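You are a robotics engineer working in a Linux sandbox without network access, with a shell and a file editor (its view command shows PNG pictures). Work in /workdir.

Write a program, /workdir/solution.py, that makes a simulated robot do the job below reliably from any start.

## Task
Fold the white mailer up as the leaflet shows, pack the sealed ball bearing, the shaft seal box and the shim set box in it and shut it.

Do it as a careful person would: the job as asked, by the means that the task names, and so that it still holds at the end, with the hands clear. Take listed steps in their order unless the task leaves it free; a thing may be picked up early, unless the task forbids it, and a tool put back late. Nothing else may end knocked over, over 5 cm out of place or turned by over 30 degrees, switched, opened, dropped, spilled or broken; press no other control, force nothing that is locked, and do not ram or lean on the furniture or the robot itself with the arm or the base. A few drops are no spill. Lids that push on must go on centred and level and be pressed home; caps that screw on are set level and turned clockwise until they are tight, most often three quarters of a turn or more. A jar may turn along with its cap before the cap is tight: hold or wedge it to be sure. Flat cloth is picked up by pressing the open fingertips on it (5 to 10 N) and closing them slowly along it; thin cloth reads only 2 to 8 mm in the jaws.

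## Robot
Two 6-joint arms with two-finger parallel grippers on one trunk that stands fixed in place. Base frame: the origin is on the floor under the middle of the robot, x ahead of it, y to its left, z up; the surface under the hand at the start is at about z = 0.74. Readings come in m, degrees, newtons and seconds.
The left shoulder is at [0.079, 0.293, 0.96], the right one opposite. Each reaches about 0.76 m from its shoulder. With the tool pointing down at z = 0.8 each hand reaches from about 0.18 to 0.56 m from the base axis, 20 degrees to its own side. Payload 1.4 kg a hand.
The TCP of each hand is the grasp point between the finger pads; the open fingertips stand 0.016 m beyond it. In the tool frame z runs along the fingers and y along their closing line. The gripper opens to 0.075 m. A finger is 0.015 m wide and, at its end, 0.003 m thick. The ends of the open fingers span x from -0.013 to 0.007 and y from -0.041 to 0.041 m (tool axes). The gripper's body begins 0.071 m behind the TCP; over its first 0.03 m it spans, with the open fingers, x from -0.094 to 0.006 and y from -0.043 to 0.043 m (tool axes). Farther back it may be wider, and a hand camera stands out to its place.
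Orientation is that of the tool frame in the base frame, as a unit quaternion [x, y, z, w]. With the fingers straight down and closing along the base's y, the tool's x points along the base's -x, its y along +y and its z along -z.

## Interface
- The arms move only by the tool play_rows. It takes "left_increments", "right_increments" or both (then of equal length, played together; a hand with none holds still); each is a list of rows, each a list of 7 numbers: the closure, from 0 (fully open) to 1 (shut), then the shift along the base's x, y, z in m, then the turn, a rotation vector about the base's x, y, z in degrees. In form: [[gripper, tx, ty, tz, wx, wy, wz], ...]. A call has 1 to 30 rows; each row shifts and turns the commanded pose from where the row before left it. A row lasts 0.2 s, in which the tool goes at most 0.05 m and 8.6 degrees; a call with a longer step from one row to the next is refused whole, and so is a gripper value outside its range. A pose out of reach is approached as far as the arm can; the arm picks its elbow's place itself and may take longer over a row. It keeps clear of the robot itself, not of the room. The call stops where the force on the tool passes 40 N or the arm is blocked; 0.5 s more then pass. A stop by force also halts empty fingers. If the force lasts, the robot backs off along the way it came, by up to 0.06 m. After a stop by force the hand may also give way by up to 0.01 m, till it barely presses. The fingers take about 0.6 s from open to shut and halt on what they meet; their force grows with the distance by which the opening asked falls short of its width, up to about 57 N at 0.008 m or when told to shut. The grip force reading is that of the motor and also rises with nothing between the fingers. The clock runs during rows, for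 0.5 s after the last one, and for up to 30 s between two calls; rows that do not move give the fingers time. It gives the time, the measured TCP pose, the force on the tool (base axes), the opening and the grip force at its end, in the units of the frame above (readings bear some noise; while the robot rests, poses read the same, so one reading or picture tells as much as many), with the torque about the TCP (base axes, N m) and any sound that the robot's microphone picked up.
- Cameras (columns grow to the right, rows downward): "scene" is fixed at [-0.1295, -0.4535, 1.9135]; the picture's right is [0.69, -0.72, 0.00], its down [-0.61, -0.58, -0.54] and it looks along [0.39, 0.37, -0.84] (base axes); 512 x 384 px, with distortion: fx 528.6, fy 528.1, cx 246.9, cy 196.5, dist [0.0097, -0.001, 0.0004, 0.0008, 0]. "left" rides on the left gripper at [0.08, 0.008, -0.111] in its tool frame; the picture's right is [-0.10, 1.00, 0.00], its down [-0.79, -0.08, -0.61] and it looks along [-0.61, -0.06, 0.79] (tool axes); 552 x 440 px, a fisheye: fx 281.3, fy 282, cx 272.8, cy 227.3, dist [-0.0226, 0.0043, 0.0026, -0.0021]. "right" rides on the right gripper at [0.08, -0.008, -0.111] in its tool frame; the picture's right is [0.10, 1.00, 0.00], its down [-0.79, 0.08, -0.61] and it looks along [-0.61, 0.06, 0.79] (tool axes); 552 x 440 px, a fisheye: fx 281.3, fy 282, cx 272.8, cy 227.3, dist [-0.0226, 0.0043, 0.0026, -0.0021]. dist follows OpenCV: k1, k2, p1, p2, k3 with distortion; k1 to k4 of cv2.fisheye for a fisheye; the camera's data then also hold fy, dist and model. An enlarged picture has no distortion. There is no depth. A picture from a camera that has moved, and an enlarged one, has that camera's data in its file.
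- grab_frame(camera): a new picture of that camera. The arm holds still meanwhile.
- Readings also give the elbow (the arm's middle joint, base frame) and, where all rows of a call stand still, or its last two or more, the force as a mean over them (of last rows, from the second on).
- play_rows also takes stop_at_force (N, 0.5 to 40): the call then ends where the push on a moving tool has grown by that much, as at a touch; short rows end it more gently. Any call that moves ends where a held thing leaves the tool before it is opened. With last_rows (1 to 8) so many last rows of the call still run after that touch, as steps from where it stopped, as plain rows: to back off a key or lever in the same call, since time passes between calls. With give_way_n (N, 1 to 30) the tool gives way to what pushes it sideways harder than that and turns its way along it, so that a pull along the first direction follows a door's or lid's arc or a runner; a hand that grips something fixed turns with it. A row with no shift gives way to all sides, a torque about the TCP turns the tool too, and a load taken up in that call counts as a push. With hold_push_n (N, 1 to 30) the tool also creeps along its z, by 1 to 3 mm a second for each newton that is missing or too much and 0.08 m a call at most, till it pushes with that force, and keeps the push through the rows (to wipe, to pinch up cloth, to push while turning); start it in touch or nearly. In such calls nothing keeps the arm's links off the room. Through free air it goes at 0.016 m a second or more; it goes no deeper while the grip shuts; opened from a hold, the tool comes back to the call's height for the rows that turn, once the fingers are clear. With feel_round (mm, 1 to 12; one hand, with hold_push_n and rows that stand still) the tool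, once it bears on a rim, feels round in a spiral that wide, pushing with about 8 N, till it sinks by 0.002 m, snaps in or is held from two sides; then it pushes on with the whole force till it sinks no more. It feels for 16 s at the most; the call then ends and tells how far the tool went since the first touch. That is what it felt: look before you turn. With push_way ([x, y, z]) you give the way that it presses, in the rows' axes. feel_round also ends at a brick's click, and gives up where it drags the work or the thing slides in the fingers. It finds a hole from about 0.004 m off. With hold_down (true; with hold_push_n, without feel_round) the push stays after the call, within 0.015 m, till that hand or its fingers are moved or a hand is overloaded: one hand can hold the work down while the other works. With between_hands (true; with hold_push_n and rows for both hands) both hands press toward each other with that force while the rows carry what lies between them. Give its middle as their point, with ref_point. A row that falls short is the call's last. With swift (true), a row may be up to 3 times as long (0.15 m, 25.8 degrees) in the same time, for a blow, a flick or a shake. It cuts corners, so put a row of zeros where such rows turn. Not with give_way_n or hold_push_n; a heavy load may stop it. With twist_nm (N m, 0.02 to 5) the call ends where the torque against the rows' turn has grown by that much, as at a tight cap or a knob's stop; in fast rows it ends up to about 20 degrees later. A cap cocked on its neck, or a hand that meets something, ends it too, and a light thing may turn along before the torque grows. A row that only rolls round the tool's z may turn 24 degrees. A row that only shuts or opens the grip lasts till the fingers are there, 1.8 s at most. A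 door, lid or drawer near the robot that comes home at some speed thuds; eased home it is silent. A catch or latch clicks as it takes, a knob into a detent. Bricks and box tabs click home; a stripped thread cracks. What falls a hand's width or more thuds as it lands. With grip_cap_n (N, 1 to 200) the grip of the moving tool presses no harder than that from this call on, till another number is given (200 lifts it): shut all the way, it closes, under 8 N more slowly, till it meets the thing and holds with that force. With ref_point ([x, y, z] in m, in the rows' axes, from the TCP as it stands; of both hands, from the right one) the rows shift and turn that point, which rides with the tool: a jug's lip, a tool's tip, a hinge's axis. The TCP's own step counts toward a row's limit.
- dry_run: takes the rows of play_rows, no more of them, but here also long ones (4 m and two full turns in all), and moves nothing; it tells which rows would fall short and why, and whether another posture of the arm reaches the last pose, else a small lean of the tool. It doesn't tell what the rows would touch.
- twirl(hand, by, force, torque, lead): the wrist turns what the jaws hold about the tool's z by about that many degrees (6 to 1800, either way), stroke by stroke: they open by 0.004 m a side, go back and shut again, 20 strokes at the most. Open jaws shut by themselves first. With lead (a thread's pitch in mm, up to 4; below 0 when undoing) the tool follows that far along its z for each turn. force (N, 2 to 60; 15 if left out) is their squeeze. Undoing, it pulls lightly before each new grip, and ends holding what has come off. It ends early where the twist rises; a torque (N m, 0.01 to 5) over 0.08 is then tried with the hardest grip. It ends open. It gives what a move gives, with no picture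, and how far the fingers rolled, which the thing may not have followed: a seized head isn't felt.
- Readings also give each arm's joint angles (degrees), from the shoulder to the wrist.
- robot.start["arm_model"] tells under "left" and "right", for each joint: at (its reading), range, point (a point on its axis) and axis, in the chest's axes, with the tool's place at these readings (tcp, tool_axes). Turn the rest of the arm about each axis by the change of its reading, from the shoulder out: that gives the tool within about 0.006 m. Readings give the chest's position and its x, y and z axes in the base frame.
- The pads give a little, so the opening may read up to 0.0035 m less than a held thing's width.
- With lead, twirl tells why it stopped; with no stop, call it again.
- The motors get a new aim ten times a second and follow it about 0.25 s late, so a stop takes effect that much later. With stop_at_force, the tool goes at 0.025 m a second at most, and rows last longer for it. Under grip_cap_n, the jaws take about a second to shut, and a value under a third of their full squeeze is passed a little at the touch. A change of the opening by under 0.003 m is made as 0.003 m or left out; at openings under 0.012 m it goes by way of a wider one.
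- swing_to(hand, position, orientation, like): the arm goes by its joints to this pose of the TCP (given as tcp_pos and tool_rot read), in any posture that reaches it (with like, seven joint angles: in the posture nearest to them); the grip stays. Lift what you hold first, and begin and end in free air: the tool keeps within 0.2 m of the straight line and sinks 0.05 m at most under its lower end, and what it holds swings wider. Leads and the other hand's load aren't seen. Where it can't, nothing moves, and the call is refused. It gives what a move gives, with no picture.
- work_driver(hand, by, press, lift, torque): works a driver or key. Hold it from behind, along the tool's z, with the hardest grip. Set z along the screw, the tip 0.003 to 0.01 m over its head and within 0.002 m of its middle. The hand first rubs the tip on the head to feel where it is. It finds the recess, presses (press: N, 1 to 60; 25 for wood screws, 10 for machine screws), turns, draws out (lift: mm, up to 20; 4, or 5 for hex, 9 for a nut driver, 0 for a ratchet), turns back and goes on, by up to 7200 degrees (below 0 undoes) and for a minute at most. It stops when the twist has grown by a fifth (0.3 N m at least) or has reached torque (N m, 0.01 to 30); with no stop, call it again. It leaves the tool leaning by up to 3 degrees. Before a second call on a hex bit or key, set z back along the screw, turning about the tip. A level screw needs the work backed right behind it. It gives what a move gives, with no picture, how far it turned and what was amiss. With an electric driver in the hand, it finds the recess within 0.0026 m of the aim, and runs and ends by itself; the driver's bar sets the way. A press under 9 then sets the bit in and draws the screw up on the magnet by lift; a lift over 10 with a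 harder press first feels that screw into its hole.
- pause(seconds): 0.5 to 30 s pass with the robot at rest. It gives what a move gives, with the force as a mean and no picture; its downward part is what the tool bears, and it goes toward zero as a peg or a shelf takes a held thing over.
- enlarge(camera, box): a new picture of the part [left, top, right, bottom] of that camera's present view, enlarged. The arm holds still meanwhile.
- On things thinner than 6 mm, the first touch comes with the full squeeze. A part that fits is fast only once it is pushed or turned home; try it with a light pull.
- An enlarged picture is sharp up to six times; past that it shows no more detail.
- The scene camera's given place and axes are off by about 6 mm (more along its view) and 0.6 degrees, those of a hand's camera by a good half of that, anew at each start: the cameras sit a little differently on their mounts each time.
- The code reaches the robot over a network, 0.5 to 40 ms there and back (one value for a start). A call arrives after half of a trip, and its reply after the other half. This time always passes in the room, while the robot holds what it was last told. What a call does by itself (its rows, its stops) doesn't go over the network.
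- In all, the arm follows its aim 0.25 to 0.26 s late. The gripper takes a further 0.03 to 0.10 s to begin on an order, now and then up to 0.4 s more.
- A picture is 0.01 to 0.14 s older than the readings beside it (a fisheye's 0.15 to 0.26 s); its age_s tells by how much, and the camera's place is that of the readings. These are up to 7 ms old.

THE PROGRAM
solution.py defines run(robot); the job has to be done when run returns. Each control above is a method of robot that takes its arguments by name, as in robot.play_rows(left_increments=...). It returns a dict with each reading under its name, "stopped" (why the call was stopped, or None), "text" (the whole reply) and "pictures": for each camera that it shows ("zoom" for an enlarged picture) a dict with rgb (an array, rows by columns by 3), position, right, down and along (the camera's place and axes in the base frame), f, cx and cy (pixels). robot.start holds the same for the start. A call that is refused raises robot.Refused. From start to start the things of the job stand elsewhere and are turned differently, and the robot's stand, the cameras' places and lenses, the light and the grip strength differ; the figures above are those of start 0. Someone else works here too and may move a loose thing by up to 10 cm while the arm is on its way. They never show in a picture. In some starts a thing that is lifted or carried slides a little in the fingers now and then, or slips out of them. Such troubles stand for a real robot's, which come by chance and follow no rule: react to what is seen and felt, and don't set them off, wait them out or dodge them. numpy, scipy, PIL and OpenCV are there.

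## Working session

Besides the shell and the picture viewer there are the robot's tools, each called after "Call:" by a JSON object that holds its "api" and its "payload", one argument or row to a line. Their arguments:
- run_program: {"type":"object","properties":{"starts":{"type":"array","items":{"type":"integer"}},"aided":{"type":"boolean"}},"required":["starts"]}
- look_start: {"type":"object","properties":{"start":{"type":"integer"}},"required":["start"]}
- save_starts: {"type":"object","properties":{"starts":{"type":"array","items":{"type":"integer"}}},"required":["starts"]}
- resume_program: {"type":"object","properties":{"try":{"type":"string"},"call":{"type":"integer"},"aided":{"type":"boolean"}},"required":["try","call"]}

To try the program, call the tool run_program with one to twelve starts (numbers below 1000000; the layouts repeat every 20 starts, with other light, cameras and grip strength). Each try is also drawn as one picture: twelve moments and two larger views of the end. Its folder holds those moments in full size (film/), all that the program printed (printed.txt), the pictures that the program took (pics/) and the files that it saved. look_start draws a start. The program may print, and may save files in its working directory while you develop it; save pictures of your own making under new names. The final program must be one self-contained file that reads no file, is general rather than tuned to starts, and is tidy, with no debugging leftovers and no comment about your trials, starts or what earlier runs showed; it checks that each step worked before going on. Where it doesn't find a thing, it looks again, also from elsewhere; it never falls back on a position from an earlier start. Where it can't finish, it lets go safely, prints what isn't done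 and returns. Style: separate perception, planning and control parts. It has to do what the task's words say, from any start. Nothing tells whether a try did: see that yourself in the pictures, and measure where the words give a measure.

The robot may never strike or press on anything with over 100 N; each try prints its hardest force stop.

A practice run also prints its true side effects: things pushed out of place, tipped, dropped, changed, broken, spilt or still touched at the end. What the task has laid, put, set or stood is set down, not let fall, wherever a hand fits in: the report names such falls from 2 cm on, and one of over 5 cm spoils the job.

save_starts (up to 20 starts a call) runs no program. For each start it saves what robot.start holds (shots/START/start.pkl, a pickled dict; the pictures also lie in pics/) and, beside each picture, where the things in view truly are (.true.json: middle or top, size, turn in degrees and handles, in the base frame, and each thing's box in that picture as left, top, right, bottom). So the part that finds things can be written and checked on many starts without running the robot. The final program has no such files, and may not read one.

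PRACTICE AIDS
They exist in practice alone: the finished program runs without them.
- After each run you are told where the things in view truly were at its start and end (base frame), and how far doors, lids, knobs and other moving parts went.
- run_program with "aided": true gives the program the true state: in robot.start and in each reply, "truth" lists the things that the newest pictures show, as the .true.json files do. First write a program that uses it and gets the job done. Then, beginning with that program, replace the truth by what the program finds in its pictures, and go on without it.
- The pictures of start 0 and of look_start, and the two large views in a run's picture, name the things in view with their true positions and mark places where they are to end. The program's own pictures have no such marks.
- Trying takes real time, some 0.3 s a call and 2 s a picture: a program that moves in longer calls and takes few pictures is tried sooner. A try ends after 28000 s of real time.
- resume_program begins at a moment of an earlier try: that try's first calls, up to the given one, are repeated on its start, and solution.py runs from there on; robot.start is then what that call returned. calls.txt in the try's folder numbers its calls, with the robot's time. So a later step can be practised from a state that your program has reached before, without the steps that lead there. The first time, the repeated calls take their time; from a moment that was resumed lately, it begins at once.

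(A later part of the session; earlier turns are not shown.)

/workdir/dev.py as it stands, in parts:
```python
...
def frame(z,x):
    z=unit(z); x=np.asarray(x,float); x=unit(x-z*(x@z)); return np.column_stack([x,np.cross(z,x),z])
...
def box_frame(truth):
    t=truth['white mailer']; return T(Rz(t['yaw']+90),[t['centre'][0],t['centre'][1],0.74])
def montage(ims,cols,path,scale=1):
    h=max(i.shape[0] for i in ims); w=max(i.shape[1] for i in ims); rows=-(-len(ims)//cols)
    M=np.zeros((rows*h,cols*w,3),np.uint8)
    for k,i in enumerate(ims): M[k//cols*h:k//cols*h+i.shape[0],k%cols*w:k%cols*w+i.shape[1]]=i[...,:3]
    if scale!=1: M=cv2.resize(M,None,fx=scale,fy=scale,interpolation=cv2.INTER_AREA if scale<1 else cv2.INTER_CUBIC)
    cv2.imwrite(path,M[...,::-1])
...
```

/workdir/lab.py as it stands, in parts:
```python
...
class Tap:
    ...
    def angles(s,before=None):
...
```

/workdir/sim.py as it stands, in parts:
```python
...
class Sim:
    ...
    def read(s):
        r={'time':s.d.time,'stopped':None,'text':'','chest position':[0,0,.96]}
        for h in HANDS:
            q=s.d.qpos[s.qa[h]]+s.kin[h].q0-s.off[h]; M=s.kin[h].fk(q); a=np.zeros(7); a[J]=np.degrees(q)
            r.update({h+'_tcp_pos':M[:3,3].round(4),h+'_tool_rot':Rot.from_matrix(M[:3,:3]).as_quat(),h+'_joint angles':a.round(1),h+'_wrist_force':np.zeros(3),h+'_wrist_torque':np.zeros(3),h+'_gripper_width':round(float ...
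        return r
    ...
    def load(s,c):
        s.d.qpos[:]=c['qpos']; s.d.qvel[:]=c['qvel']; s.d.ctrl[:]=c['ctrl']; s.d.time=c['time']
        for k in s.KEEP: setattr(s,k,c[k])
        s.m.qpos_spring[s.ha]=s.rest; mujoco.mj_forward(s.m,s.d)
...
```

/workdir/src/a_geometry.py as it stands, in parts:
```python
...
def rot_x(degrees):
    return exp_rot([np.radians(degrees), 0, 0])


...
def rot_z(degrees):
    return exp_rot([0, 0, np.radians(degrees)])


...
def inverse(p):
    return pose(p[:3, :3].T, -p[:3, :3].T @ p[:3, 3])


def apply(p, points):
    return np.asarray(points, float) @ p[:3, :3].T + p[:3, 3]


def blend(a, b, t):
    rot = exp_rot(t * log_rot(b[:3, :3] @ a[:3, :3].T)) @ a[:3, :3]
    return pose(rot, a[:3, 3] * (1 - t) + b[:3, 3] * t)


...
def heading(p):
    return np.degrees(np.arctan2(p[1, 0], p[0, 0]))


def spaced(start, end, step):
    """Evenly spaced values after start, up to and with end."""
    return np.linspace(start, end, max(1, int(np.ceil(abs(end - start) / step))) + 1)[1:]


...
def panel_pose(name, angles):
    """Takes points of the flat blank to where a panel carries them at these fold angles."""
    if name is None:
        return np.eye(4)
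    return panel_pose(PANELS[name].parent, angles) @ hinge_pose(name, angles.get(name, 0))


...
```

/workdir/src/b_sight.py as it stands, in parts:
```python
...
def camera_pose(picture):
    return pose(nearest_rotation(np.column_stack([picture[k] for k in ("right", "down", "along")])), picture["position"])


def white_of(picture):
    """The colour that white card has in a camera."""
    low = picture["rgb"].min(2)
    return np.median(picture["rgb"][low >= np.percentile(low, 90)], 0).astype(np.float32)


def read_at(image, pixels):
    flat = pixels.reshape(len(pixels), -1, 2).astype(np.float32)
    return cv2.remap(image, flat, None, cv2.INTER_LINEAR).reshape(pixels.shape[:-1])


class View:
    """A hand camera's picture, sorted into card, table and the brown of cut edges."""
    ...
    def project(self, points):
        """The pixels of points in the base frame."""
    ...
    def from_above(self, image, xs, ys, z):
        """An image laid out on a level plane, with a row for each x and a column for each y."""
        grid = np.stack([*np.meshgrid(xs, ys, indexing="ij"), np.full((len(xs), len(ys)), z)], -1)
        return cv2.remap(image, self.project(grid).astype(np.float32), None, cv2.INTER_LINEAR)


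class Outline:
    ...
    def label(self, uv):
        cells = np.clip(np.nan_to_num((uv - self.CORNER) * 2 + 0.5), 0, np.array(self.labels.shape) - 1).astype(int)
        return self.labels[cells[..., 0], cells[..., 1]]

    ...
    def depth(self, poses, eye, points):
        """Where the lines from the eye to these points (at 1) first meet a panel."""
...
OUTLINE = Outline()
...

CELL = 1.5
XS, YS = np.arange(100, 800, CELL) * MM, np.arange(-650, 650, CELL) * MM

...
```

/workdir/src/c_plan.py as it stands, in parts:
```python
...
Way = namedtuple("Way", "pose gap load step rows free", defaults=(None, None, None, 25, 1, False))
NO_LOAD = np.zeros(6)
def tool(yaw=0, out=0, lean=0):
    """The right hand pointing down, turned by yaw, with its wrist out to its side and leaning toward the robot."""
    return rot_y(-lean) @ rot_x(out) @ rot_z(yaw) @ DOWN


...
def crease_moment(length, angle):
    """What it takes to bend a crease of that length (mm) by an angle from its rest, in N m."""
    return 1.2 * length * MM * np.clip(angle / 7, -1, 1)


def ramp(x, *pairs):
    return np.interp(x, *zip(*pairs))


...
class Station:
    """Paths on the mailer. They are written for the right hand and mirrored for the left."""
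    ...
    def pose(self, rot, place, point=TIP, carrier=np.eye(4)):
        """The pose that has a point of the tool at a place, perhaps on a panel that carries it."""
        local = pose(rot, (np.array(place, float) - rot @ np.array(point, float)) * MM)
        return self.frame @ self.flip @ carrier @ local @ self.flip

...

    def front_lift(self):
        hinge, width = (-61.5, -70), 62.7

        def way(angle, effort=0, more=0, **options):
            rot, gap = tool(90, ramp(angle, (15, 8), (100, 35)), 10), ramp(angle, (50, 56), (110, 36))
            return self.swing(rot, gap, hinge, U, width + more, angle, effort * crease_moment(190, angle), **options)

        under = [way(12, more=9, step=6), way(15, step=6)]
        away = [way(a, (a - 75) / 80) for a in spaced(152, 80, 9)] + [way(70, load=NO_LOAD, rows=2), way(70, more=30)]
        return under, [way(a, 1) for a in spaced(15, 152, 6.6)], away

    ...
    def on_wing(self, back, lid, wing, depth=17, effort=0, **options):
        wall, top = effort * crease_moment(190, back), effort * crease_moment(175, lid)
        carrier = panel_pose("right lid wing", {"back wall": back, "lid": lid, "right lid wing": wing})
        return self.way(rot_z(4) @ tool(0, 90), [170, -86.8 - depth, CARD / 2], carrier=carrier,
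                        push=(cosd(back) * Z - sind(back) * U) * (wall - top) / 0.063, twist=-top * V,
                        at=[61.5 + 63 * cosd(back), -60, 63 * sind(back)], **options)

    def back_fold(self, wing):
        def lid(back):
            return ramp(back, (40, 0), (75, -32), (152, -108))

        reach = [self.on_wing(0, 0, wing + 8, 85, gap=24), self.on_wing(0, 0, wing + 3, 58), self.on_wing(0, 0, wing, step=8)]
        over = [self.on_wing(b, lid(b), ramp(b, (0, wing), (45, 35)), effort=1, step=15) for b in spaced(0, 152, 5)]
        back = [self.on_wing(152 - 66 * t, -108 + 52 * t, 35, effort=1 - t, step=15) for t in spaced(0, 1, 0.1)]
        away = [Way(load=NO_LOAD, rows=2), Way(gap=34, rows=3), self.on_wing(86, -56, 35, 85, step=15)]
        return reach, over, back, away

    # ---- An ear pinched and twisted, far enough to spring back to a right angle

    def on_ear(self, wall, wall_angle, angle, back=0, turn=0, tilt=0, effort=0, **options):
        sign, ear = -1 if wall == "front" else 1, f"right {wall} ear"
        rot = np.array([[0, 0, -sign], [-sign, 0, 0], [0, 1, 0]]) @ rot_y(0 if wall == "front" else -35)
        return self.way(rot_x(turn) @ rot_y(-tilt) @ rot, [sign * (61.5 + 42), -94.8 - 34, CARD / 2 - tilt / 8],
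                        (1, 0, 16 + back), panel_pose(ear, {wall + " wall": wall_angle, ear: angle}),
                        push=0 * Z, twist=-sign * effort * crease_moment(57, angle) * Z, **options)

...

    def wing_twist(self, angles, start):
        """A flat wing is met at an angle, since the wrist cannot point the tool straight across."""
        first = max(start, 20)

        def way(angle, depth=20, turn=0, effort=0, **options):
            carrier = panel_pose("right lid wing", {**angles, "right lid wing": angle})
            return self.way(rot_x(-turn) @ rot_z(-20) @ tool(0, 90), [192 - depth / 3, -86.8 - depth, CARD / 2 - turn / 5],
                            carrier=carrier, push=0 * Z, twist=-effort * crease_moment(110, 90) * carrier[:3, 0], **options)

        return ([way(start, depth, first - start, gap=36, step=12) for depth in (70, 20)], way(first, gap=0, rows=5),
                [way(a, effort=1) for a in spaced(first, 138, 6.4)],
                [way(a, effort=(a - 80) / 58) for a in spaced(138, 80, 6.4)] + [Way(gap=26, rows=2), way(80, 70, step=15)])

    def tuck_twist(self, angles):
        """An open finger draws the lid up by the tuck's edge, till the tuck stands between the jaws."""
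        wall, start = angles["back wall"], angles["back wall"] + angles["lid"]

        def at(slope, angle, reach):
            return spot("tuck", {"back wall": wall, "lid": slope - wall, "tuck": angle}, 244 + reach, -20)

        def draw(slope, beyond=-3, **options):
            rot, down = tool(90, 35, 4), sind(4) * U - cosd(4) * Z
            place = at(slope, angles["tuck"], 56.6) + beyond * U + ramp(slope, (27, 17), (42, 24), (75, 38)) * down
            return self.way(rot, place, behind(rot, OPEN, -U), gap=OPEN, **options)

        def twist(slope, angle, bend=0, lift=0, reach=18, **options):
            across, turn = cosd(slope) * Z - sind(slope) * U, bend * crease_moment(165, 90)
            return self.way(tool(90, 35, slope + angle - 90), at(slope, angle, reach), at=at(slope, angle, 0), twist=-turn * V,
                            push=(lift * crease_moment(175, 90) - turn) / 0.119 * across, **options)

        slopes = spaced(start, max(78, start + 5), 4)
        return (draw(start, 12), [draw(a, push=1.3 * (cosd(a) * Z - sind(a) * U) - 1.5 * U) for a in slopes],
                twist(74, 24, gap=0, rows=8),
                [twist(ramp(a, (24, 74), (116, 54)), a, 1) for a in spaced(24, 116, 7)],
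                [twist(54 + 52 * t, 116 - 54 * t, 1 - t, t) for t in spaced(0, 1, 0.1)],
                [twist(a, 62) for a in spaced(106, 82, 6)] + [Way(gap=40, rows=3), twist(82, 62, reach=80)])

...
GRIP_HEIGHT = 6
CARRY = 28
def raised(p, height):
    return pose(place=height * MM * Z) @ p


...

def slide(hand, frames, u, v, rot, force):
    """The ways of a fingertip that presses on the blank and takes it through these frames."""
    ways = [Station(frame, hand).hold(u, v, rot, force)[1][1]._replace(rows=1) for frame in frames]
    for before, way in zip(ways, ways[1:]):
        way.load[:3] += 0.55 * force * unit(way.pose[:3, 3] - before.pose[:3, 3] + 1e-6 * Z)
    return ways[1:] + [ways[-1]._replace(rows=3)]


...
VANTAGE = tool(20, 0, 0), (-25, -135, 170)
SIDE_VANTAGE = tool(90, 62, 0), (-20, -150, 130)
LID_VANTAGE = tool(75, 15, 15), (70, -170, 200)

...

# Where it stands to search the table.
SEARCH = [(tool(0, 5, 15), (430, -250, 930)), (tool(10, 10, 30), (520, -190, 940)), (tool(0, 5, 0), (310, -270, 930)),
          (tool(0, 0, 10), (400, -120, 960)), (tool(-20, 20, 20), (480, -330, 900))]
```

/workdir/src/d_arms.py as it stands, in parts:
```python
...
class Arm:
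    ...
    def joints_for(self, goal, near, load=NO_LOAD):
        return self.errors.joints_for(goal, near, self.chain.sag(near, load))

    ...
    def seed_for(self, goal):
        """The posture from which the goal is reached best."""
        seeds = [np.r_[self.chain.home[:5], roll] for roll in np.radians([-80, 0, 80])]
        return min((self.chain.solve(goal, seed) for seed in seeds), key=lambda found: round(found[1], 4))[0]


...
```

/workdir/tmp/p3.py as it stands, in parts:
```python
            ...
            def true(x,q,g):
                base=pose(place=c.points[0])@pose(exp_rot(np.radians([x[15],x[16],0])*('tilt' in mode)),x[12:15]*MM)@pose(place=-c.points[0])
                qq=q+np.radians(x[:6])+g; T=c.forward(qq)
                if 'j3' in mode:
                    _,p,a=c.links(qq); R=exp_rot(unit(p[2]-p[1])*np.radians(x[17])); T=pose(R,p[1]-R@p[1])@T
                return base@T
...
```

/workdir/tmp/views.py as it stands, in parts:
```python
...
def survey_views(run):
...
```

View /workdir/runs/052_start11/film.png

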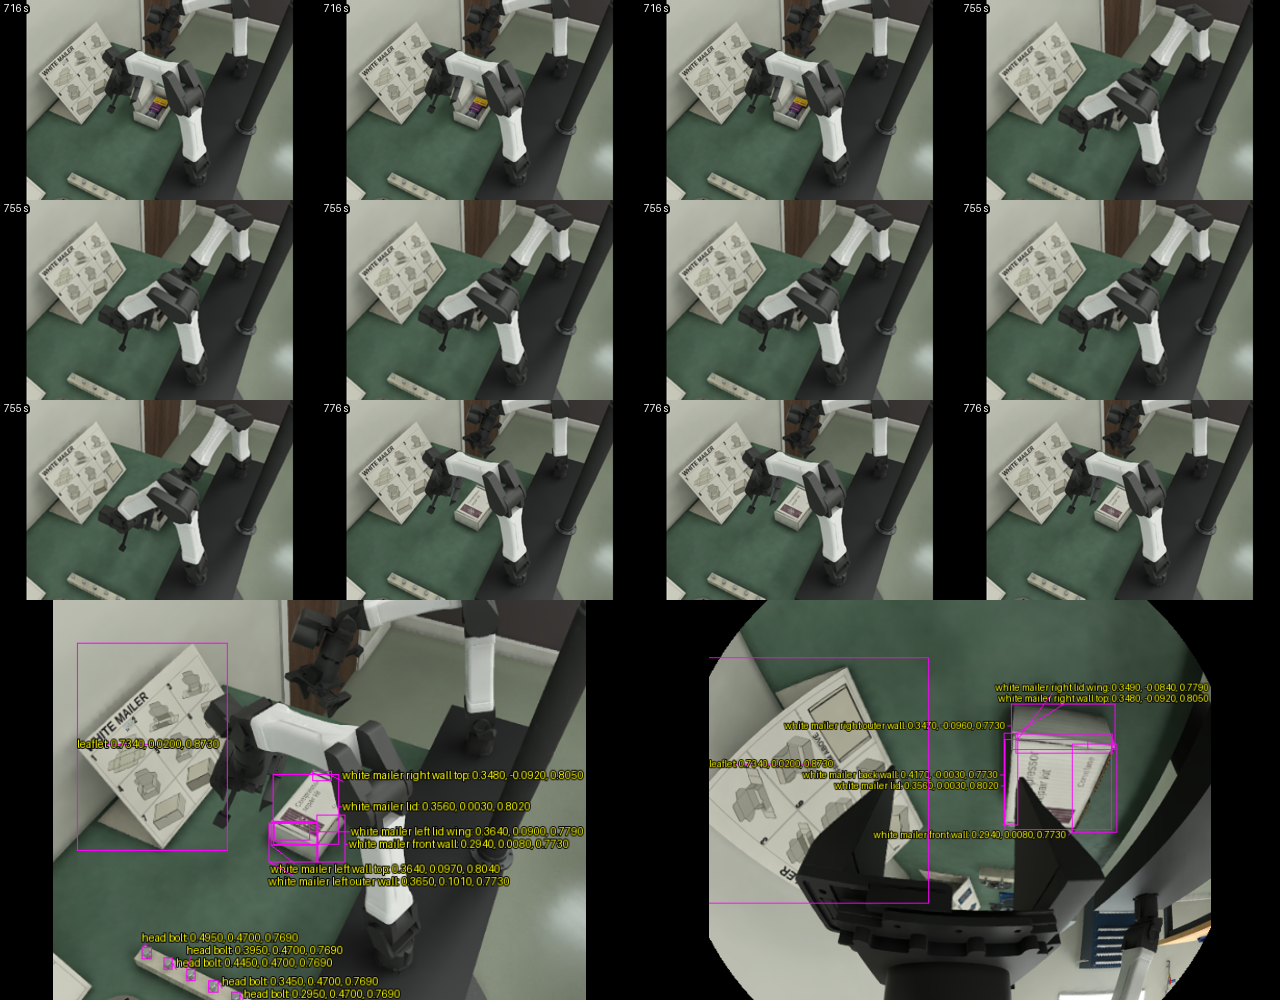

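```bash
cd /workdir; cp -r src src_052; cat runs/052_start11/printed.txt | head; python3 - <<'E'
import pickle,glob
st,log=pickle.load(open('/workdir/runs/052_start11/log.pkl','rb'))
T=[l for l in log if l[0]=='pic'][-1][3]
for t in T:
    if 'mailer' in t['name'] or 'box' in t['name'] or 'bear' in t['name']: print({k:v for k,v in t.items() if k not in('box',)})
E
```

```text
{'name': 'white mailer', 'centre': [0.356, 0.003, 0.741], 'size': [0.196, 0.123, 0.003], 'yaw': -95.0, 'tilt': 0, 'foot_top_z': [0.74, 0.743]}
{'name': 'sealed ball bearing', 'centre': [0.358, 0.052, 0.753], 'size': [0.055, 0.055, 0.02], 'yaw': 148.0, 'tilt': 0, 'foot_top_z': [0.743, 0.763]}
{'name': 'white mailer inside', 'top': [0.36, 0.002, 0.743], 'size': [0.152, 0.096], 'yaw': -95.0}
{'name': 'shaft seal box', 'centre': [0.356, -0.002, 0.752], 'size': [0.05, 0.05, 0.018], 'yaw': -5.0, 'tilt': 0, 'foot_top_z': [0.743, 0.761]}
{'name': 'shim set box', 'centre': [0.346, -0.047, 0.751], 'size': [0.07, 0.04, 0.017], 'yaw': -6.0, 'tilt': 0, 'foot_top_z': [0.743, 0.76]}
{'name': 'white mailer left wall top', 'centre': [0.364, 0.097, 0.804], 'moves': 'turns', 'axis': [1.0, -0.09, 0.0], 'pivot': [0.365, 0.101, 0.804], 'now': 93.9, 'shut_open': [90.0, 0.0]}
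{'name': 'white mailer right wall top', 'centre': [0.348, -0.092, 0.805], 'moves': 'turns', 'axis': [-1.0, 0.09, 0.0], 'pivot': [0.347, -0.096, 0.804], 'now': 88.7, 'shut_open': [90.0, 0.0]}
{'name': 'white mailer left lid wing', 'centre': [0.364, 0.09, 0.779], 'handles': [[0.352, 0.091, 0.756]], 'moves': 'turns', 'axis': [-1.0, 0.09, -0.04], 'pivot': [0.366, 0.089, 0.802], 'now': 89.0, 'shut_open': [90.0, 0.0]}
{'name': 'white mailer left outer wall', 'centre': [0.365, 0.101, 0.773], 'moves': 'turns', 'axis': [1.0, -0.09, 0.0], 'pivot': [0.365, 0.101, 0.741], 'now': 89.6, 'shut_open': [90.0, 0.0]}
{'name': 'white mailer right lid wing', 'centre': [0.349, -0.084, 0.779], 'handles': [[0.337, -0.084, 0.756]], 'moves': 'turns', 'axis': [1.0, -0.09, 0.04], 'pivot': [0.35, -0.084, 0.802], 'now': 89.1, 'shut_open': [90.0, 0.0]}
{'name': 'white mailer right outer wall', 'centre': [0.347, -0.096, 0.773], 'moves': 'turns', 'axis': [-1.0, 0.09, 0.0], 'pivot': [0.347, -0.095, 0.741], 'now': 89.6, 'shut_open': [90.0, 0.0]}
{'name': 'white mailer right inner wall', 'centre': [0.348, -0.088, 0.774], 'handles': [[0.348, -0.088, 0.75]], 'moves': 'turns', 'axis': [-1.0, 0.09, 0.0], 'pivot': [0.348, -0.089, 0.805], 'now': 90.6, 'shut_open': [90.0, 0.0]}
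{'name': 'white mailer lid', 'centre': [0.356, 0.003, 0.802], 'moves': 'turns', 'axis': [-0.09, -1.0, 0.0], 'pivot': [0.416, -0.003, 0.804], 'now': 91.0, 'shut_open': [90.0, 0.0]}
{'name': 'white mailer back wall', 'centre': [0.417, -0.003, 0.773], 'moves': 'turns', 'axis': [-0.09, -1.0, 0.0], 'pivot': [0.417, -0.003, 0.741], 'now': 91.2, 'shut_open': [90.0, 0.0]}
{'name': 'white mailer front wall', 'centre': [0.294, 0.008, 0.773], 'moves': 'turns', 'axis': [0.09, 1.0, 0.0], 'pivot': [0.295, 0.008, 0.741], 'now': 89.2, 'shut_open': [90.0, 0.0]}
```

```bash
cd /workdir && cat tmp/i0.py; python3 tmp/i0.py; cat tmp/views.py; cat tmp/i3.py; ls runs | tr '\n' ' '
```

```text
import sys,json,pickle,glob; sys.path.insert(0,'/workdir')
import numpy as np,cv2,dev
N=('sealed ball bearing','shaft seal box','shim set box')
rows=[]
for s in range(20):
    st=pickle.load(open(f'shots/{s}/start.pkl','rb')); got={}; T={}
    for cam in('scene','left','right'):
        for t in json.load(open(f'shots/{s}/pics/000_{cam}.true.json'))['things']:
            T[t['name']]=t
            if t['name'] in N and 'box' in t: got.setdefault(t['name'],[]).append((cam,t['box']))
    m=T['white mailer']
    print(s,'M',m['centre'][:2],round(m['yaw']+90),*[(n.split()[1],T[n]['centre'][:2],T[n]['yaw'],''.join(c[0] for c,b in got.get(n,[]))) for n in N if n in T],[n for n in T if n not in N and 'mailer' not in n])
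    for n in N:
        if n in got:
            cam,b=got[n][-1]; im=st['pictures'][cam]['rgb']; c=((b[0]+b[2])/2,(b[1]+b[3])/2); r=max(b[2]-b[0],b[3]-b[1])+14
            rows.append(cv2.resize(cv2.getRectSubPix(im,(int(r),int(r)),c),(100,100),interpolation=cv2.INTER_CUBIC))
        else: rows.append(np.zeros((100,100,3),np.uint8))
dev.montage(rows,12,'/workdir/tmp/a.png',1)
0 M [0.329, 0.092] 4 ('ball', [0.478, 0.363], -57.0, 'slr') ('seal', [0.578, -0.142], -21.0, 'slr') ('set', [0.297, -0.213], 155.0, 'slr') []
1 M [0.341, 0.045] 33 ('ball', [0.456, 0.328], -172.0, 'slr') ('seal', [0.394, -0.22], -129.0, 'slr') ('set', [0.561, -0.183], 88.0, 'lr') []
2 M [0.293, 0.004] 10 ('ball', [0.493, 0.26], 142.0, 'slr') ('seal', [0.572, -0.191], -109.0, 'slr') ('set', [0.426, -0.263], -108.0, 'lr') []
3 M [0.293, 0.03] -15 ('ball', [0.558, 0.316], 120.0, 'slr') ('seal', [0.56, -0.239], 138.0, 'lr') ('set', [0.406, -0.27], 31.0, 'slr') []
4 M [0.335, 0.08] -23 ('ball', [0.525, 0.217], 180.0, 'slr') ('seal', [0.533, -0.231], 131.0, 'lr') ('set', [0.387, -0.243], 66.0, 'slr') []
5 M [0.351, -0.009] -10 ('ball', [0.501, 0.242], 137.0, 'slr') ('seal', [0.364, -0.31], -55.0, 'slr') ('set', [0.567, -0.254], -25.0, 'slr') []
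6 M [0.361, -0.029] 15 ('ball', [0.508, 0.228], -120.0, 'slr') ('seal', [0.62, -0.307], -147.0, 'sr') ('set', [0.408, -0.376], 144.0, 'lr') []
7 M [0.388, -0.117] 21 ('ball', [0.595, 0.195], -72.0, 'sr') ('seal', [0.611, -0.249], -142.0, 'sr') ('set', [0.545, -0.355], 13.0, 'slr') []
8 M [0.28, 0.051] 13 ('ball', [0.479, 0.262], -164.0, 'slr') ('seal', [0.55, -0.162], -28.0, 'slr') ('set', [0.415, -0.313], -22.0, 'slr') []
9 M [0.321, 0.035] -3 ('ball', [0.525, 0.222], -56.0, 'sr') ('seal', [0.441, -0.243], -121.0, 'slr') ('set', [0.575, -0.214], -51.0, 'sr') []
10 M [0.319, -0.076] -3 ('ball', [0.527, 0.22], 76.0, 'slr') ('seal', [0.612, -0.308], -89.0, 'slr') ('set', [0.439, -0.317], -53.0, 'slr') []
11 M [0.331, -0.001] 0 ('ball', [0.477, 0.334], -121.0, 'slr') ('seal', [0.584, -0.193], -78.0, 'sr') ('set', [0.42, -0.291], 17.0, 'lr') []
12 M [0.332, -0.022] -21 ('ball', [0.532, 0.173], 154.0, 'sr') ('seal', [0.5, -0.274], -165.0, 'slr') ('set', [0.411, -0.342], 40.0, 'slr') []
13 M [0.401, 0.063] 17 ('ball', [0.425, 0.316], -162.0, 'lr') ('seal', [0.578, -0.134], -63.0, 'slr') ('set', [0.527, -0.282], -116.0, 'slr') ['head bolt']
14 M [0.28, -0.091] -30 ('ball', [0.501, 0.244], -80.0, 'slr') ('seal', [0.474, -0.355], 36.0, 'slr') ('set', [0.283, -0.357], -31.0, 'slr') []
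15 M [0.361, 0.077] -15 ('ball', [0.613, 0.277], 31.0, 'slr') ('seal', [0.628, -0.179], -47.0, 'sl') ('set', [0.489, -0.21], -105.0, 'slr') []
16 M [0.253, -0.181] 16 ('ball', [0.458, 0.16], -1.0, 'slr') ('seal', [0.543, -0.379], -149.0, 'slr') ('set', [0.453, -0.371], -111.0, 'slr') []
17 M [0.304, 0.096] 1 ('ball', [0.619, 0.347], -119.0, 'slr') ('seal', [0.558, -0.166], 44.0, 'slr') ('set', [0.392, -0.217], 107.0, 'slr') []
18 M [0.358, 0.106] 35 ('ball', [0.603, 0.408], 69.0, 'slr') ('seal', [0.471, -0.261], -110.0, 'slr') ('set', [0.331, -0.146], -174.0, 'slr') []
19 M [0.33, 0.023] -21 ('ball', [0.592, 0.308], -53.0, 'sr') ('seal', [0.586, -0.224], 17.0, 'lr') ('set', [0.377, -0.201], -76.0, 'slr') []
import sys,json,pickle,glob; sys.path.insert(0,'/workdir')
from lab import *
N=('sealed ball bearing','shaft seal box','shim set box')
def survey_views(run):
    st,log=pickle.load(open(run+'/log.pkl','rb')); P=[l for l in log if l[0]=='pic'][:16]
    class R:
        start=st
        def grab_frame(s,camera): return {'pictures':{camera:s.cur}}
    r=R(); A=Arms(r); E=Eyes(A); T={}
    c=run+'/cal.pkl'
    if not os.path.exists(c):
        for l in P: r.cur=l[2]; A.reply=l[4]; E.sight_blank(l[1])
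        E.calibrate(); pickle.dump(({h:A.arm[h].errors for h in HANDS},E.frame),open(c,'wb'))
    er,E.frame=pickle.load(open(c,'rb')); V=[]
    for h in HANDS: A.arm[h].errors=er[h]
    for l in P:
        r.cur=l[2]; A.reply=l[4]; V.append((l[1],E.view(l[1])))
        for t in l[3] or []: T.setdefault(t['name'],t)
    G=E.frame@inverse(dev.box_frame(T))
    return V,{n:G@pose(rot_z(T[n]['yaw']),T[n]['centre']) for n in N},E
from views import *
def show(v,I):
    out=[]
    for p in PARTS:
        P,sc=find_part(v,p)
        if P is None or sc<.3: out.append(' '*22); continue
        d=(P-I[p.name])[:2,3]/MM; a=(heading(P)-heading(I[p.name])+p.symmetry/2)%p.symmetry-p.symmetry/2
        out.append(f'{sc:.2f} {d[0]:4.0f},{d[1]:4.0f},{a if p.symmetry>20 else 0:4.0f}   ')
    return '|'.join(out)
for run in sorted(glob.glob('/workdir/runs/03[56]*'))[1:]:
    V,I,E=survey_views(run); print(run)
    for h,v in V:
        s=show(v,I)
        if s.replace('|','').strip(): print(h[0],s)
002_start7 003_start11 004_start5 005_start11 006_start11 007_start11 008_start11 009_start11 010_start11 011_start11 012_start11 013_start11 014_start11 015_start11 016_start11 017_start11 018_start11 019_start11 020_start11 021_start11 022_start11 022_start5 023_start11 024_start11 025_start11 026_start11 027_start11 028_start11 029_start11 030_start11 031_start11 032_start11 033_start11 034_start11 035_start11 035_start16 035_start18 036_start11 036_start6 037_start11 038_start11 039_start11 040_start11 041_start11 042_start11 043_start11 044_start11 045_start11 046_start11 047_start11 048_start11 049_start11 050_start11 051_start11 052_start11 
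```

```bash
cd /workdir && cat > tmp/t0.py <<'E'
from views import *
xs,ys=np.arange(820,80,-4)*MM,np.arange(620,-620,-4)*MM
ims=[]
for s in range(20):
    st=pickle.load(open(f'/workdir/shots/{s}/start.pkl','rb')); out=np.zeros((len(xs),len(ys),3),np.uint8)
    for cam in ('left','right','scene'):
        p=st['pictures'][cam]; v=View(p,camera_pose(p),white_of(p)); im=v.from_above(p['rgb'],xs,ys,TABLE); tb=v.from_above(v.table,xs,ys,TABLE)
        ok=(im.max(2)>75)|(tb>.5)|(out.max(2)==0); 
        if cam=='scene': ok=(out.max(2)<60)|(tb>.5)
        out[ok]=im[ok]
    for x in (200,400,600): cv2.line(out,(0,(820-x)//4),(8,(820-x)//4),(255,255,0))
    for y in range(-400,401,200): cv2.line(out,((620-y)//4,len(xs)-8),((620-y)//4,len(xs)),(255,255,0))
    cv2.putText(out,str(s),(4,16),0,.6,(255,255,0),2); ims.append(out)
dev.montage(ims,4,'/workdir/tmp/a.png',1.15)
E
cd tmp && python3 t0.py
```

```text
(no output)
```

View /workdir/tmp/a.png

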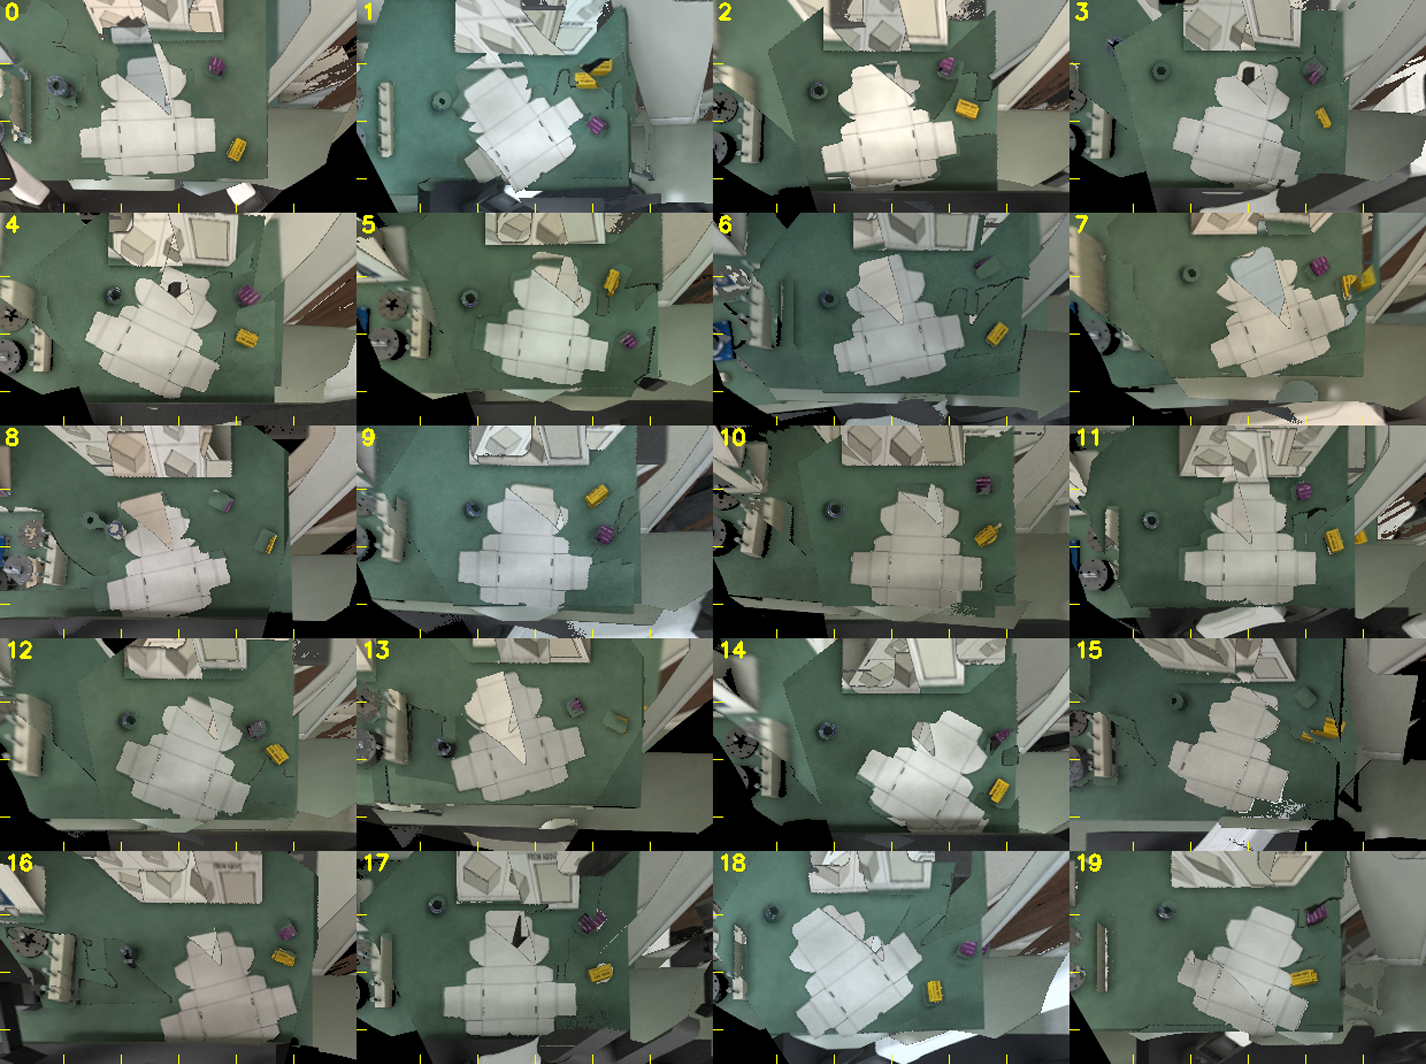

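```bash
cd /workdir && cat > tmp/w1.py <<'E'
from views import *
st=pickle.load(open('/workdir/shots/11/start.pkl','rb')); arm=Arm('right',st)
for x in (.372,.355,.34,.325):
  for lid in (-63,-50):
    out=[]
    for al in (-20,-30,-40):
        S=Station(pose(place=[x,0,.74]),'right'); ang={'back wall':89,'lid':lid}; q=None; ok=[]
        for a in range(20,170,3):
            c=panel_pose('right lid wing',{**ang,'right lid wing':a}); P=S.pose(rot_z(al)@tool(0,90),[192-7,-106.8,1.3],carrier=c)
            q,m=arm.joints_for(P,arm.seed_for(P) if q is None else q)
            if m<1.5e-3: ok.append(a); ql=np.degrees(q).round()
            if a==20: q0=np.degrees(q).round()
        out.append(f'al{al}: {ok[0]}..{ok[-1]} {ql}')
    print(x,lid,*out,q0)
E
cd tmp && python3 w1.py
```

```text
0.372 -63 al-20: 20..137 [ 46.  70.  39.  82. 155.  57.] al-30: 23..143 [ 49.  72.  43.  80. 165.  59.] al-40: 38..149 [ 50.  73.  49.  76. 176.  59.] [  6.  48. 133. -87.  48.  53.]
0.372 -50 al-20: 20..137 [ 49.  64.  53.  78. 163.  70.] al-30: 38..140 [ 51.  67.  56.  78. 173.  75.] al-40: 65..137 [ 52.  56. 105. -71. 176. -33.] [  6.  45. 134. -87.  45.  45.]
0.355 -63 al-20: 20..137 [ 48.  67.  46.  81. 154.  60.] al-30: 26..143 [ 50.  70.  47.  83. 165.  64.] al-40: 41..146 [ 52.  65.  63.  65. 174.  56.] [  6.  46. 137. -87.  48.  52.]
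0.355 -50 al-20: 23..137 [ 51.  63.  56.  81. 163.  75.] al-30: 44..140 [ 52.  67.  57.  86. 172.  83.] al-40: 68..134 [ 54.  49. 111. -54. 176. -15.] [  6.  42. 138. -87.  45.  44.]
0.34 -63 al-20: 20..137 [ 49.  64.  51.  81. 154.  63.] al-30: 26..143 [ 52.  69.  50.  86. 164.  69.] al-40: 44..146 [ 53.  67.  60.  78. 174.  68.] [  6.  44. 141. -87.  48.  51.]
0.34 -50 al-20: 23..137 [ 52.  62.  59.  83. 162.  79.] al-30: 47..137 [ 54.  59.  69.  74. 171.  79.] al-40: 71..131 [ 55.  45. 115. -42. 175.  -2.] [  6.  40. 142. -87.  45.  43.]
0.325 -63 al-20: 20..137 [ 50.  62.  55.  82. 153.  66.] al-30: 29..140 [ 53.  61.  63.  76. 163.  66.] al-40: 47..146 [ 55.  68.  60.  86. 173.  76.] [  7.  42. 144. -87.  48.  51.]
0.325 -50 al-20: 26..137 [ 54.  61.  62.  86. 162.  84.] al-30: 47..137 [ 55.  60.  69.  82. 171.  88.] al-40: 71..131 [ 57.  42. 115. -28. 176.  10.] [  6.  38. 145. -87.  45.  42.]
```

```bash
cd /workdir && cat > tmp/w1.py <<'E'
from views import *
st=pickle.load(open('/workdir/shots/11/start.pkl','rb')); arm=Arm('left',st)
for x in (.38,.365,.35):
  for lid in (-63,):
    out=[]
    for al in (0,-10,-20,-30):
        S=Station(pose(place=[x,0,.74]),'right'); ang={'back wall':89,'lid':lid}; q=None; ok=[]
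        for a in range(170,50,-3):
            c=panel_pose('right lid wing',{**ang,'right lid wing':a}); P=S.pose(rot_z(al)@tool(0,90),[192-7,-106.8,1.3],carrier=c)
            q,m=arm.joints_for(P,arm.seed_for(P) if q is None else q)
            P2=S.pose(rot_z(al)@tool(0,90),[192-23,-156.8,1.3],carrier=c); m2=arm.joints_for(P2,q)[1]
            if m<1.5e-3: ok.append(a); ql=np.degrees(q).round()
            if m2<1.5e-3: a2=a
        out.append(f'al{al}: {ok[0]}..{ok[-1]} ({a2}) {ql}')
    print(x,lid,*out)
E
cd tmp && python3 w1.py
```

```text
0.38 -63 al0: 170..95 (92) [ 44.  63.  35.  58. 104.  40.] al-10: 170..86 (83) [ 48.  63.  37.  56. 119.  43.] al-20: 170..77 (77) [ 53.  68.  31.  58. 134.  45.] al-30: 167..71 (71) [ 56.  68.  38.  50. 146.  43.]
0.365 -63 al0: 170..92 (89) [ 45.  63.  35.  60. 107.  42.] al-10: 170..83 (83) [ 50.  65.  33.  61. 122.  46.] al-20: 170..77 (77) [ 54.  64.  39.  55. 134.  46.] al-30: 164..68 (71) [ 58.  73.  28.  61. 149.  47.]
0.35 -63 al0: 170..89 (86) [ 47.  63.  34.  64. 110.  45.] al-10: 170..80 (80) [ 52.  68.  27.  68. 125.  49.] al-20: 170..74 (77) [ 56.  68.  32.  63. 137.  50.] al-30: 161..68 (71) [ 59.  69.  35.  59. 149.  50.]
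```

```bash
cd /workdir && cat > tmp/t1.py <<'E'
from views import *
xs,ys=np.arange(800,100,-4)*MM,np.arange(620,-620,-4)*MM
ims=[]
for run in ('035_start16','035_start18','036_start6','036_start11'):
    V,I,E=survey_views('/workdir/runs/'+run)
    n=sum(v.from_above(v.table,xs,ys,TABLE) for h,v in V)
    seen=sum(v.from_above((v.light>.17).astype(np.float32)*(1-v.table),xs,ys,TABLE) for h,v in V)
    ims.append(np.dstack([np.clip(seen*30,0,255),np.clip(n*50,0,255),0*n]).astype(np.uint8))
    v=V[1][1]; ims.append(np.clip(v.from_above(v.colour,xs,ys,TABLE)*220,0,255).astype(np.uint8))
dev.montage(ims,4,'/workdir/tmp/a.png',1.2)
E
cd tmp && python3 t1.py
```

```text
(no output)
```

View /workdir/tmp/a.png

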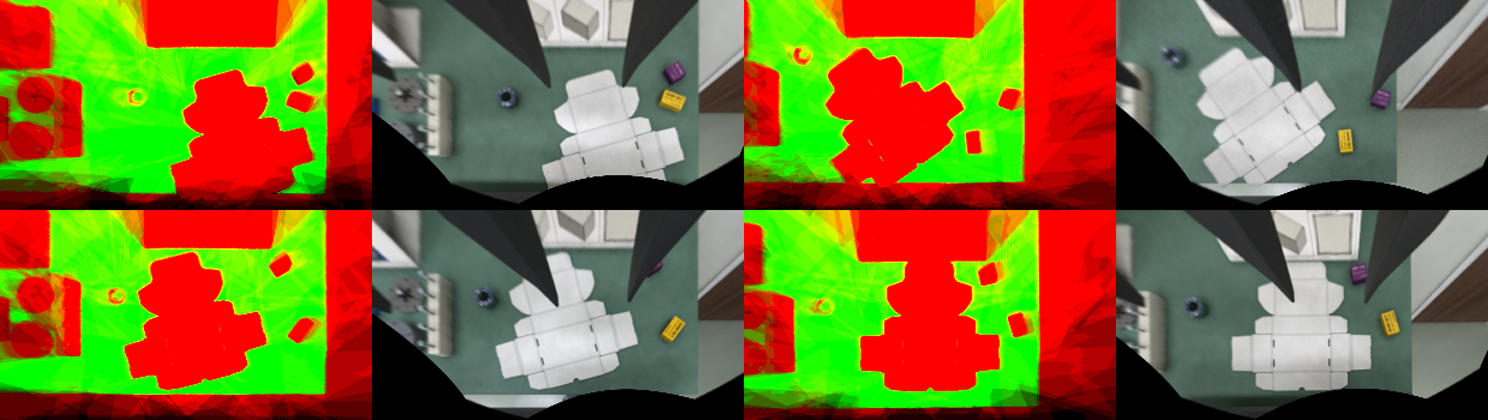

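```bash
cd /workdir && python3 - <<'E'
# ---------------- perception
p='src/b_sight.py'; s=open(p).read()
s=s.replace('''CELL = 1.5
''','''def find_mailer(views, frame, angles):
    """The pose, up to 12 cm from this one, at which the partly folded mailer covers card and is ringed by table."""
    poses, shifts = OUTLINE.poses(frame, angles), np.arange(-120, 121, 8) * MM
    shifts = np.stack([*np.meshgrid(shifts, shifts), np.zeros((len(shifts),) * 2)], -1).reshape(-1, 1, 3)
    edge = np.einsum("nij,nj->ni", poses[OUTLINE.panel, :3, :3], OUTLINE.point - 8 * MM * OUTLINE.normal) + poses[OUTLINE.panel, :3, 3]
    ground = apply(frame, np.mgrid[-200:400:12, -300:301:12, :1].reshape(3, -1).T * MM)
    yaws, scores = np.arange(-36, 37, 4), 0
    for view in views:
        hidden = np.isfinite(OUTLINE.depth(poses, view.place[:3, 3], ground)).reshape(50, -1).astype(np.uint8)
        ring = ground[(cv2.dilate(hidden, np.ones((5, 5))) > hidden).ravel()]
        for points, image in ((edge[::4], view.card - view.table), (ring, view.table - view.card)):
            turned = [apply(frame @ pose(rot_z(yaw)) @ inverse(frame), points) for yaw in yaws]
            scores = scores + np.array([read_at(image, view.project(part + shifts)).mean(1) for part in turned])
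    yaw, shift = np.unravel_index(scores.argmax(), scores.shape)
    return pose(place=shifts[shift, 0]) @ frame @ pose(rot_z(yaws[yaw]))


PLOT = 5
GROUND = np.moveaxis(np.mgrid[100:800:PLOT, -650:650:PLOT], 0, -1)


def bare_table(views):
    """The plots of the ground that at least two pictures show as table."""
    return sum(view.from_above(view.table, GROUND[:, 0, 0] * MM, GROUND[0, :, 1] * MM, TABLE) for view in views) > 1.5


CELL = 1.5
''')
open(p,'w').write(s)

# ---------------- planning
p='src/c_plan.py'; s=open(p).read()
s=s.replace('''    def front_lift(self):
''','''    def front_lift(self, start):
''').replace('''        under = [way(12, more=9, step=6), way(15, step=6)]
        away = [way(a, (a - 75) / 80) for a in spaced(152, 80, 9)] + [way(70, load=NO_LOAD, rows=2), way(70, more=30)]
        return under, [way(a, 1) for a in spaced(15, 152, 6.6)], away''','''        first = max(15, start - 9)
        under = [way(first - 3, more=9, step=6), way(first, step=6)]
        away = [way(a, (a - 75) / 80) for a in spaced(152, 80, 9)] + [way(70, load=NO_LOAD, rows=2), way(70, more=30)]
        return under, [way(a, 1) for a in spaced(first, 152, 6.6)], away''')
a=s.index('    def back_fold('); b=s.index('    # ---- An ear')
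s=s[:a]+'''    def back_fold(self, angles):
        wall, lid, wing = (angles[name] for name in ("back wall", "lid", "right lid wing"))

        def way(angle):
            fade, bend = ramp(angle, (wall, 1), (wall + 45, 0)), ramp([angle, wall], (40, 0), (75, -32), (152, -108))
            return self.on_wing(angle, bend[0] + fade * (lid - bend[1]), 35 + fade * (wing - 35), effort=1, step=15)

        reach = [self.on_wing(wall, lid, wing + 8, 85, gap=24), self.on_wing(wall, lid, wing + 3, 58), self.on_wing(wall, lid, wing, step=8)]
        back = [self.on_wing(152 - 66 * t, -108 + 52 * t, 35, effort=1 - t, step=15) for t in spaced(0, 1, 0.1)]
        away = [Way(load=NO_LOAD, rows=2), Way(gap=34, rows=3), self.on_wing(86, -56, 35, 85, step=15)]
        return reach, [way(angle) for angle in spaced(wall, 152, 5)], back + away

'''+s[b:]
a=s.index('    def wing_twist('); b=s.index('    def tuck_twist(')
s=s[:a]+'''    def wing_twist(self, angles, start, first, last):
        """The tool meets the wing at the first angle that its wrist allows, and turns it on to the last."""
        first, rest = max(start, first), max(0.58 * last, first)

        def way(angle, depth=20, turn=0, effort=0, **options):
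            carrier = panel_pose("right lid wing", {**angles, "right lid wing": angle})
            return self.way(rot_x(-turn) @ rot_z(-20) @ tool(0, 90), [192 - depth / 3, -86.8 - depth, CARD / 2 - turn / 5],
                            carrier=carrier, push=0 * Z, twist=-effort * crease_moment(110, 90) * carrier[:3, 0], **options)

        return ([way(start, depth, first - start, gap=36, step=12) for depth in (70, 20)], way(first, gap=0, rows=5),
                [way(a, effort=1) for a in spaced(first, last, 6.4)],
                [way(a, effort=(a - rest) / (last - rest)) for a in spaced(last, rest, 6.4)] + [Way(gap=26, rows=2), way(rest, 70, step=15)])

'''+s[b:]
a=s.index('def slide(')
s=s[:a]+'''def aside(grasp, lean, place):
    """The ways that carry a part to a place on the table and set it down there, and the way up from it."""
    rot = tool(0, 0, lean)
    down = pose(rot, place + GRIP_HEIGHT * MM * Z - rot @ np.array(TIP) * MM)
    return [Way(raised(down, CARRY)), Way(rows=2)], [Way(raised(down, 8), step=8), Way(raised(down, 1), step=2), Way(rows=2)], raised(down, 55)


def patch(frame, *bounds):
    """The plots of the ground that lie in a rectangle of a frame: u from and to, v from and to."""
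    uv = (GROUND - frame[:2, 3] / MM) @ frame[:2, :2]
    return ((uv > bounds[::2]) & (uv < bounds[1::2])).all(-1)


def under_blank(frame):
    return OUTLINE.label((GROUND - frame[:2, 3] / MM) @ frame[:2, :2]) < 255


def under_part(part, place, margin):
    length, width = np.array(part.size[:2]) / 2 + margin
    return patch(place, -length, length, -width, width)


def first_place(table):
    """Where the blank lies while its back wall is folded: in front of the robot, and short of what stands behind it."""
    ahead = GROUND[:, 0, 0]
    blocked = (table[:, abs(GROUND[0, :, 1]) < 110].mean(1) < 0.6) & (ahead > 560)
    return pose(place=[np.clip(ahead[blocked].min(initial=1000) - 312, 285, 325) * MM, 0, TABLE])


SECOND_PLACE = pose(place=[0.372, 0, TABLE])


def flat_work(start, place):
    """The plots that the blank sweeps on its way to a place, and that the hands need at its lid there."""
    swept = np.any([under_blank(blend(start, place, t)) for t in np.linspace(0, 1, 16)], 0)
    return swept | patch(place, 160, 270, -215, 0)


def tray_work(place):
    """The plots that the blank and the hands need while the tray is folded, and that lie under its lid."""
    return under_blank(place) | patch(place, -30, 60, -275, 275) | patch(place, -125, 300, -178, 178)


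def free_place(part, near, shoulder, needed, table, others):
    """Where a part is best set aside, lying lengthwise: within reach, clear of the work, of the table's edges and of others."""
    def share(plots, length, width):
        return cv2.blur(plots.astype(np.float32), (round(width / PLOT) | 1, round(length / PLOT) | 1))

    length, width = np.array(part.size[:2]) + 24
    far = np.maximum(0, np.linalg.norm(GROUND - shoulder[:2] / MM, axis=-1) - 505) + np.maximum(0, 305 - GROUND[..., 0])
    cost = (3000 * share(needed | ~table, length, width) + 6000 * share(others, length, 105) + 300 * share(~table, 150, 150)
            + 5 * far + 0.15 * np.linalg.norm(GROUND - near[:2] / MM, axis=-1))
    return np.r_[GROUND.reshape(-1, 2)[cost.argmin()] * MM, TABLE]


def crowding(grasp, others):
    """How much of the room for the open fingers is taken."""
    return sum((patch(pose(rot_z(heading(grasp)), grasp[:3, 3]), -22, 14, side - 14, side + 14) & others).sum() for side in (-42, 42))


'''+s[a:]
s=s.replace("SIDE_VANTAGE = tool(90, 62, 0), (-20, -150, 130)\n","SIDE_VANTAGE = tool(90, 50, 0), (-20, -160, 140)\n").replace("\n\n\n\n# Where it stands","\n\n# Where it stands")
open(p,'w').write(s)
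E
cat > tmp/t2.py <<'E'
from views import *
ims=[]
for s in range(20):
    st=pickle.load(open(f'/workdir/shots/{s}/start.pkl','rb')); T={}; V=[]
    for cam in ('left','right','scene'):
        p=st['pictures'][cam]; V+=[View(p,camera_pose(p),white_of(p))]*2
        for t in json.load(open(f'/workdir/shots/{s}/pics/000_{cam}.true.json'))['things']: T[t['name']]=t
    F=dev.box_frame(T); P={p:pose(rot_z(T[p.name]['yaw']),T[p.name]['centre']) for p in PARTS}
    table=bare_table(V[:4])|under_blank(F)
    for p in P: table|=under_part(p,P[p],15)
    table=cv2.morphologyEx(table.astype(np.uint8),cv2.MORPH_CLOSE,np.ones((25,25)))>0
    first=first_place(table); need=flat_work(F,first)|tray_work(SECOND_PLACE); im=np.zeros(table.shape+(3,),np.uint8); im[table]=(0,110,0); im[need]=(110,110,110); im[under_blank(F)]=(170,170,170); txt=''
    for p in PARTS: im[under_part(p,P[p],0)]=(255,255,0)
    for p in PARTS:
        if (under_part(p,P[p],4)&need).any():
            oth=np.any([under_part(o,P[o],0) for o in PARTS if o!=p],0)
            P[p]=pose(place=free_place(p,P[p][:3,3],np.array([.079,SIGN[p.hand]*.293]),need,table,oth)); im[under_part(p,P[p],0)]=(255,0,255); txt+=f' {p.colour} {P[p][:2,3]/MM} {(under_part(p,P[p],4)&need).sum()}'
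    print(s,round(first[0,3]/MM),txt); im=im[::-1,::-1].copy(); cv2.putText(im,str(s),(4,16),0,.6,(255,255,0),2); ims.append(im)
dev.montage(ims,5,'/workdir/tmp/a.png',1)
E
cd tmp && python3 t2.py
```

```text
0 325  yellow [ 480. -245.] 0 purple [ 580. -250.] 0
1 325  yellow [ 520. -245.] 0 purple [ 305. -265.] 0
2 288  yellow [ 480. -250.] 0 purple [ 570. -250.] 0
3 308  yellow [ 480. -250.] 0 purple [ 560. -250.] 0
4 325  yellow [ 415. -305.] 0 purple [ 535. -250.] 0
5 325 
6 325 
7 325  blue [575. 220.] 0
8 323  purple [ 525. -250.] 0 blue [480. 280.] 0
9 325  yellow [ 575. -245.] 0 purple [ 470. -250.] 0
10 325 
11 323  yellow [ 420. -305.] 0 purple [ 535. -250.] 0
12 325  blue [530. 220.] 0
13 325  purple [ 455. -310.] 0
14 313 
15 325  yellow [ 490. -245.] 0 purple [ 580. -250.] 0
16 313  blue [475. 220.] 0
17 308  yellow [ 480. -245.] 0 purple [ 560. -250.] 0
18 325  yellow [ 550. -245.] 0
19 325  yellow [ 480. -245.] 0 purple [ 550. -250.] 0
```

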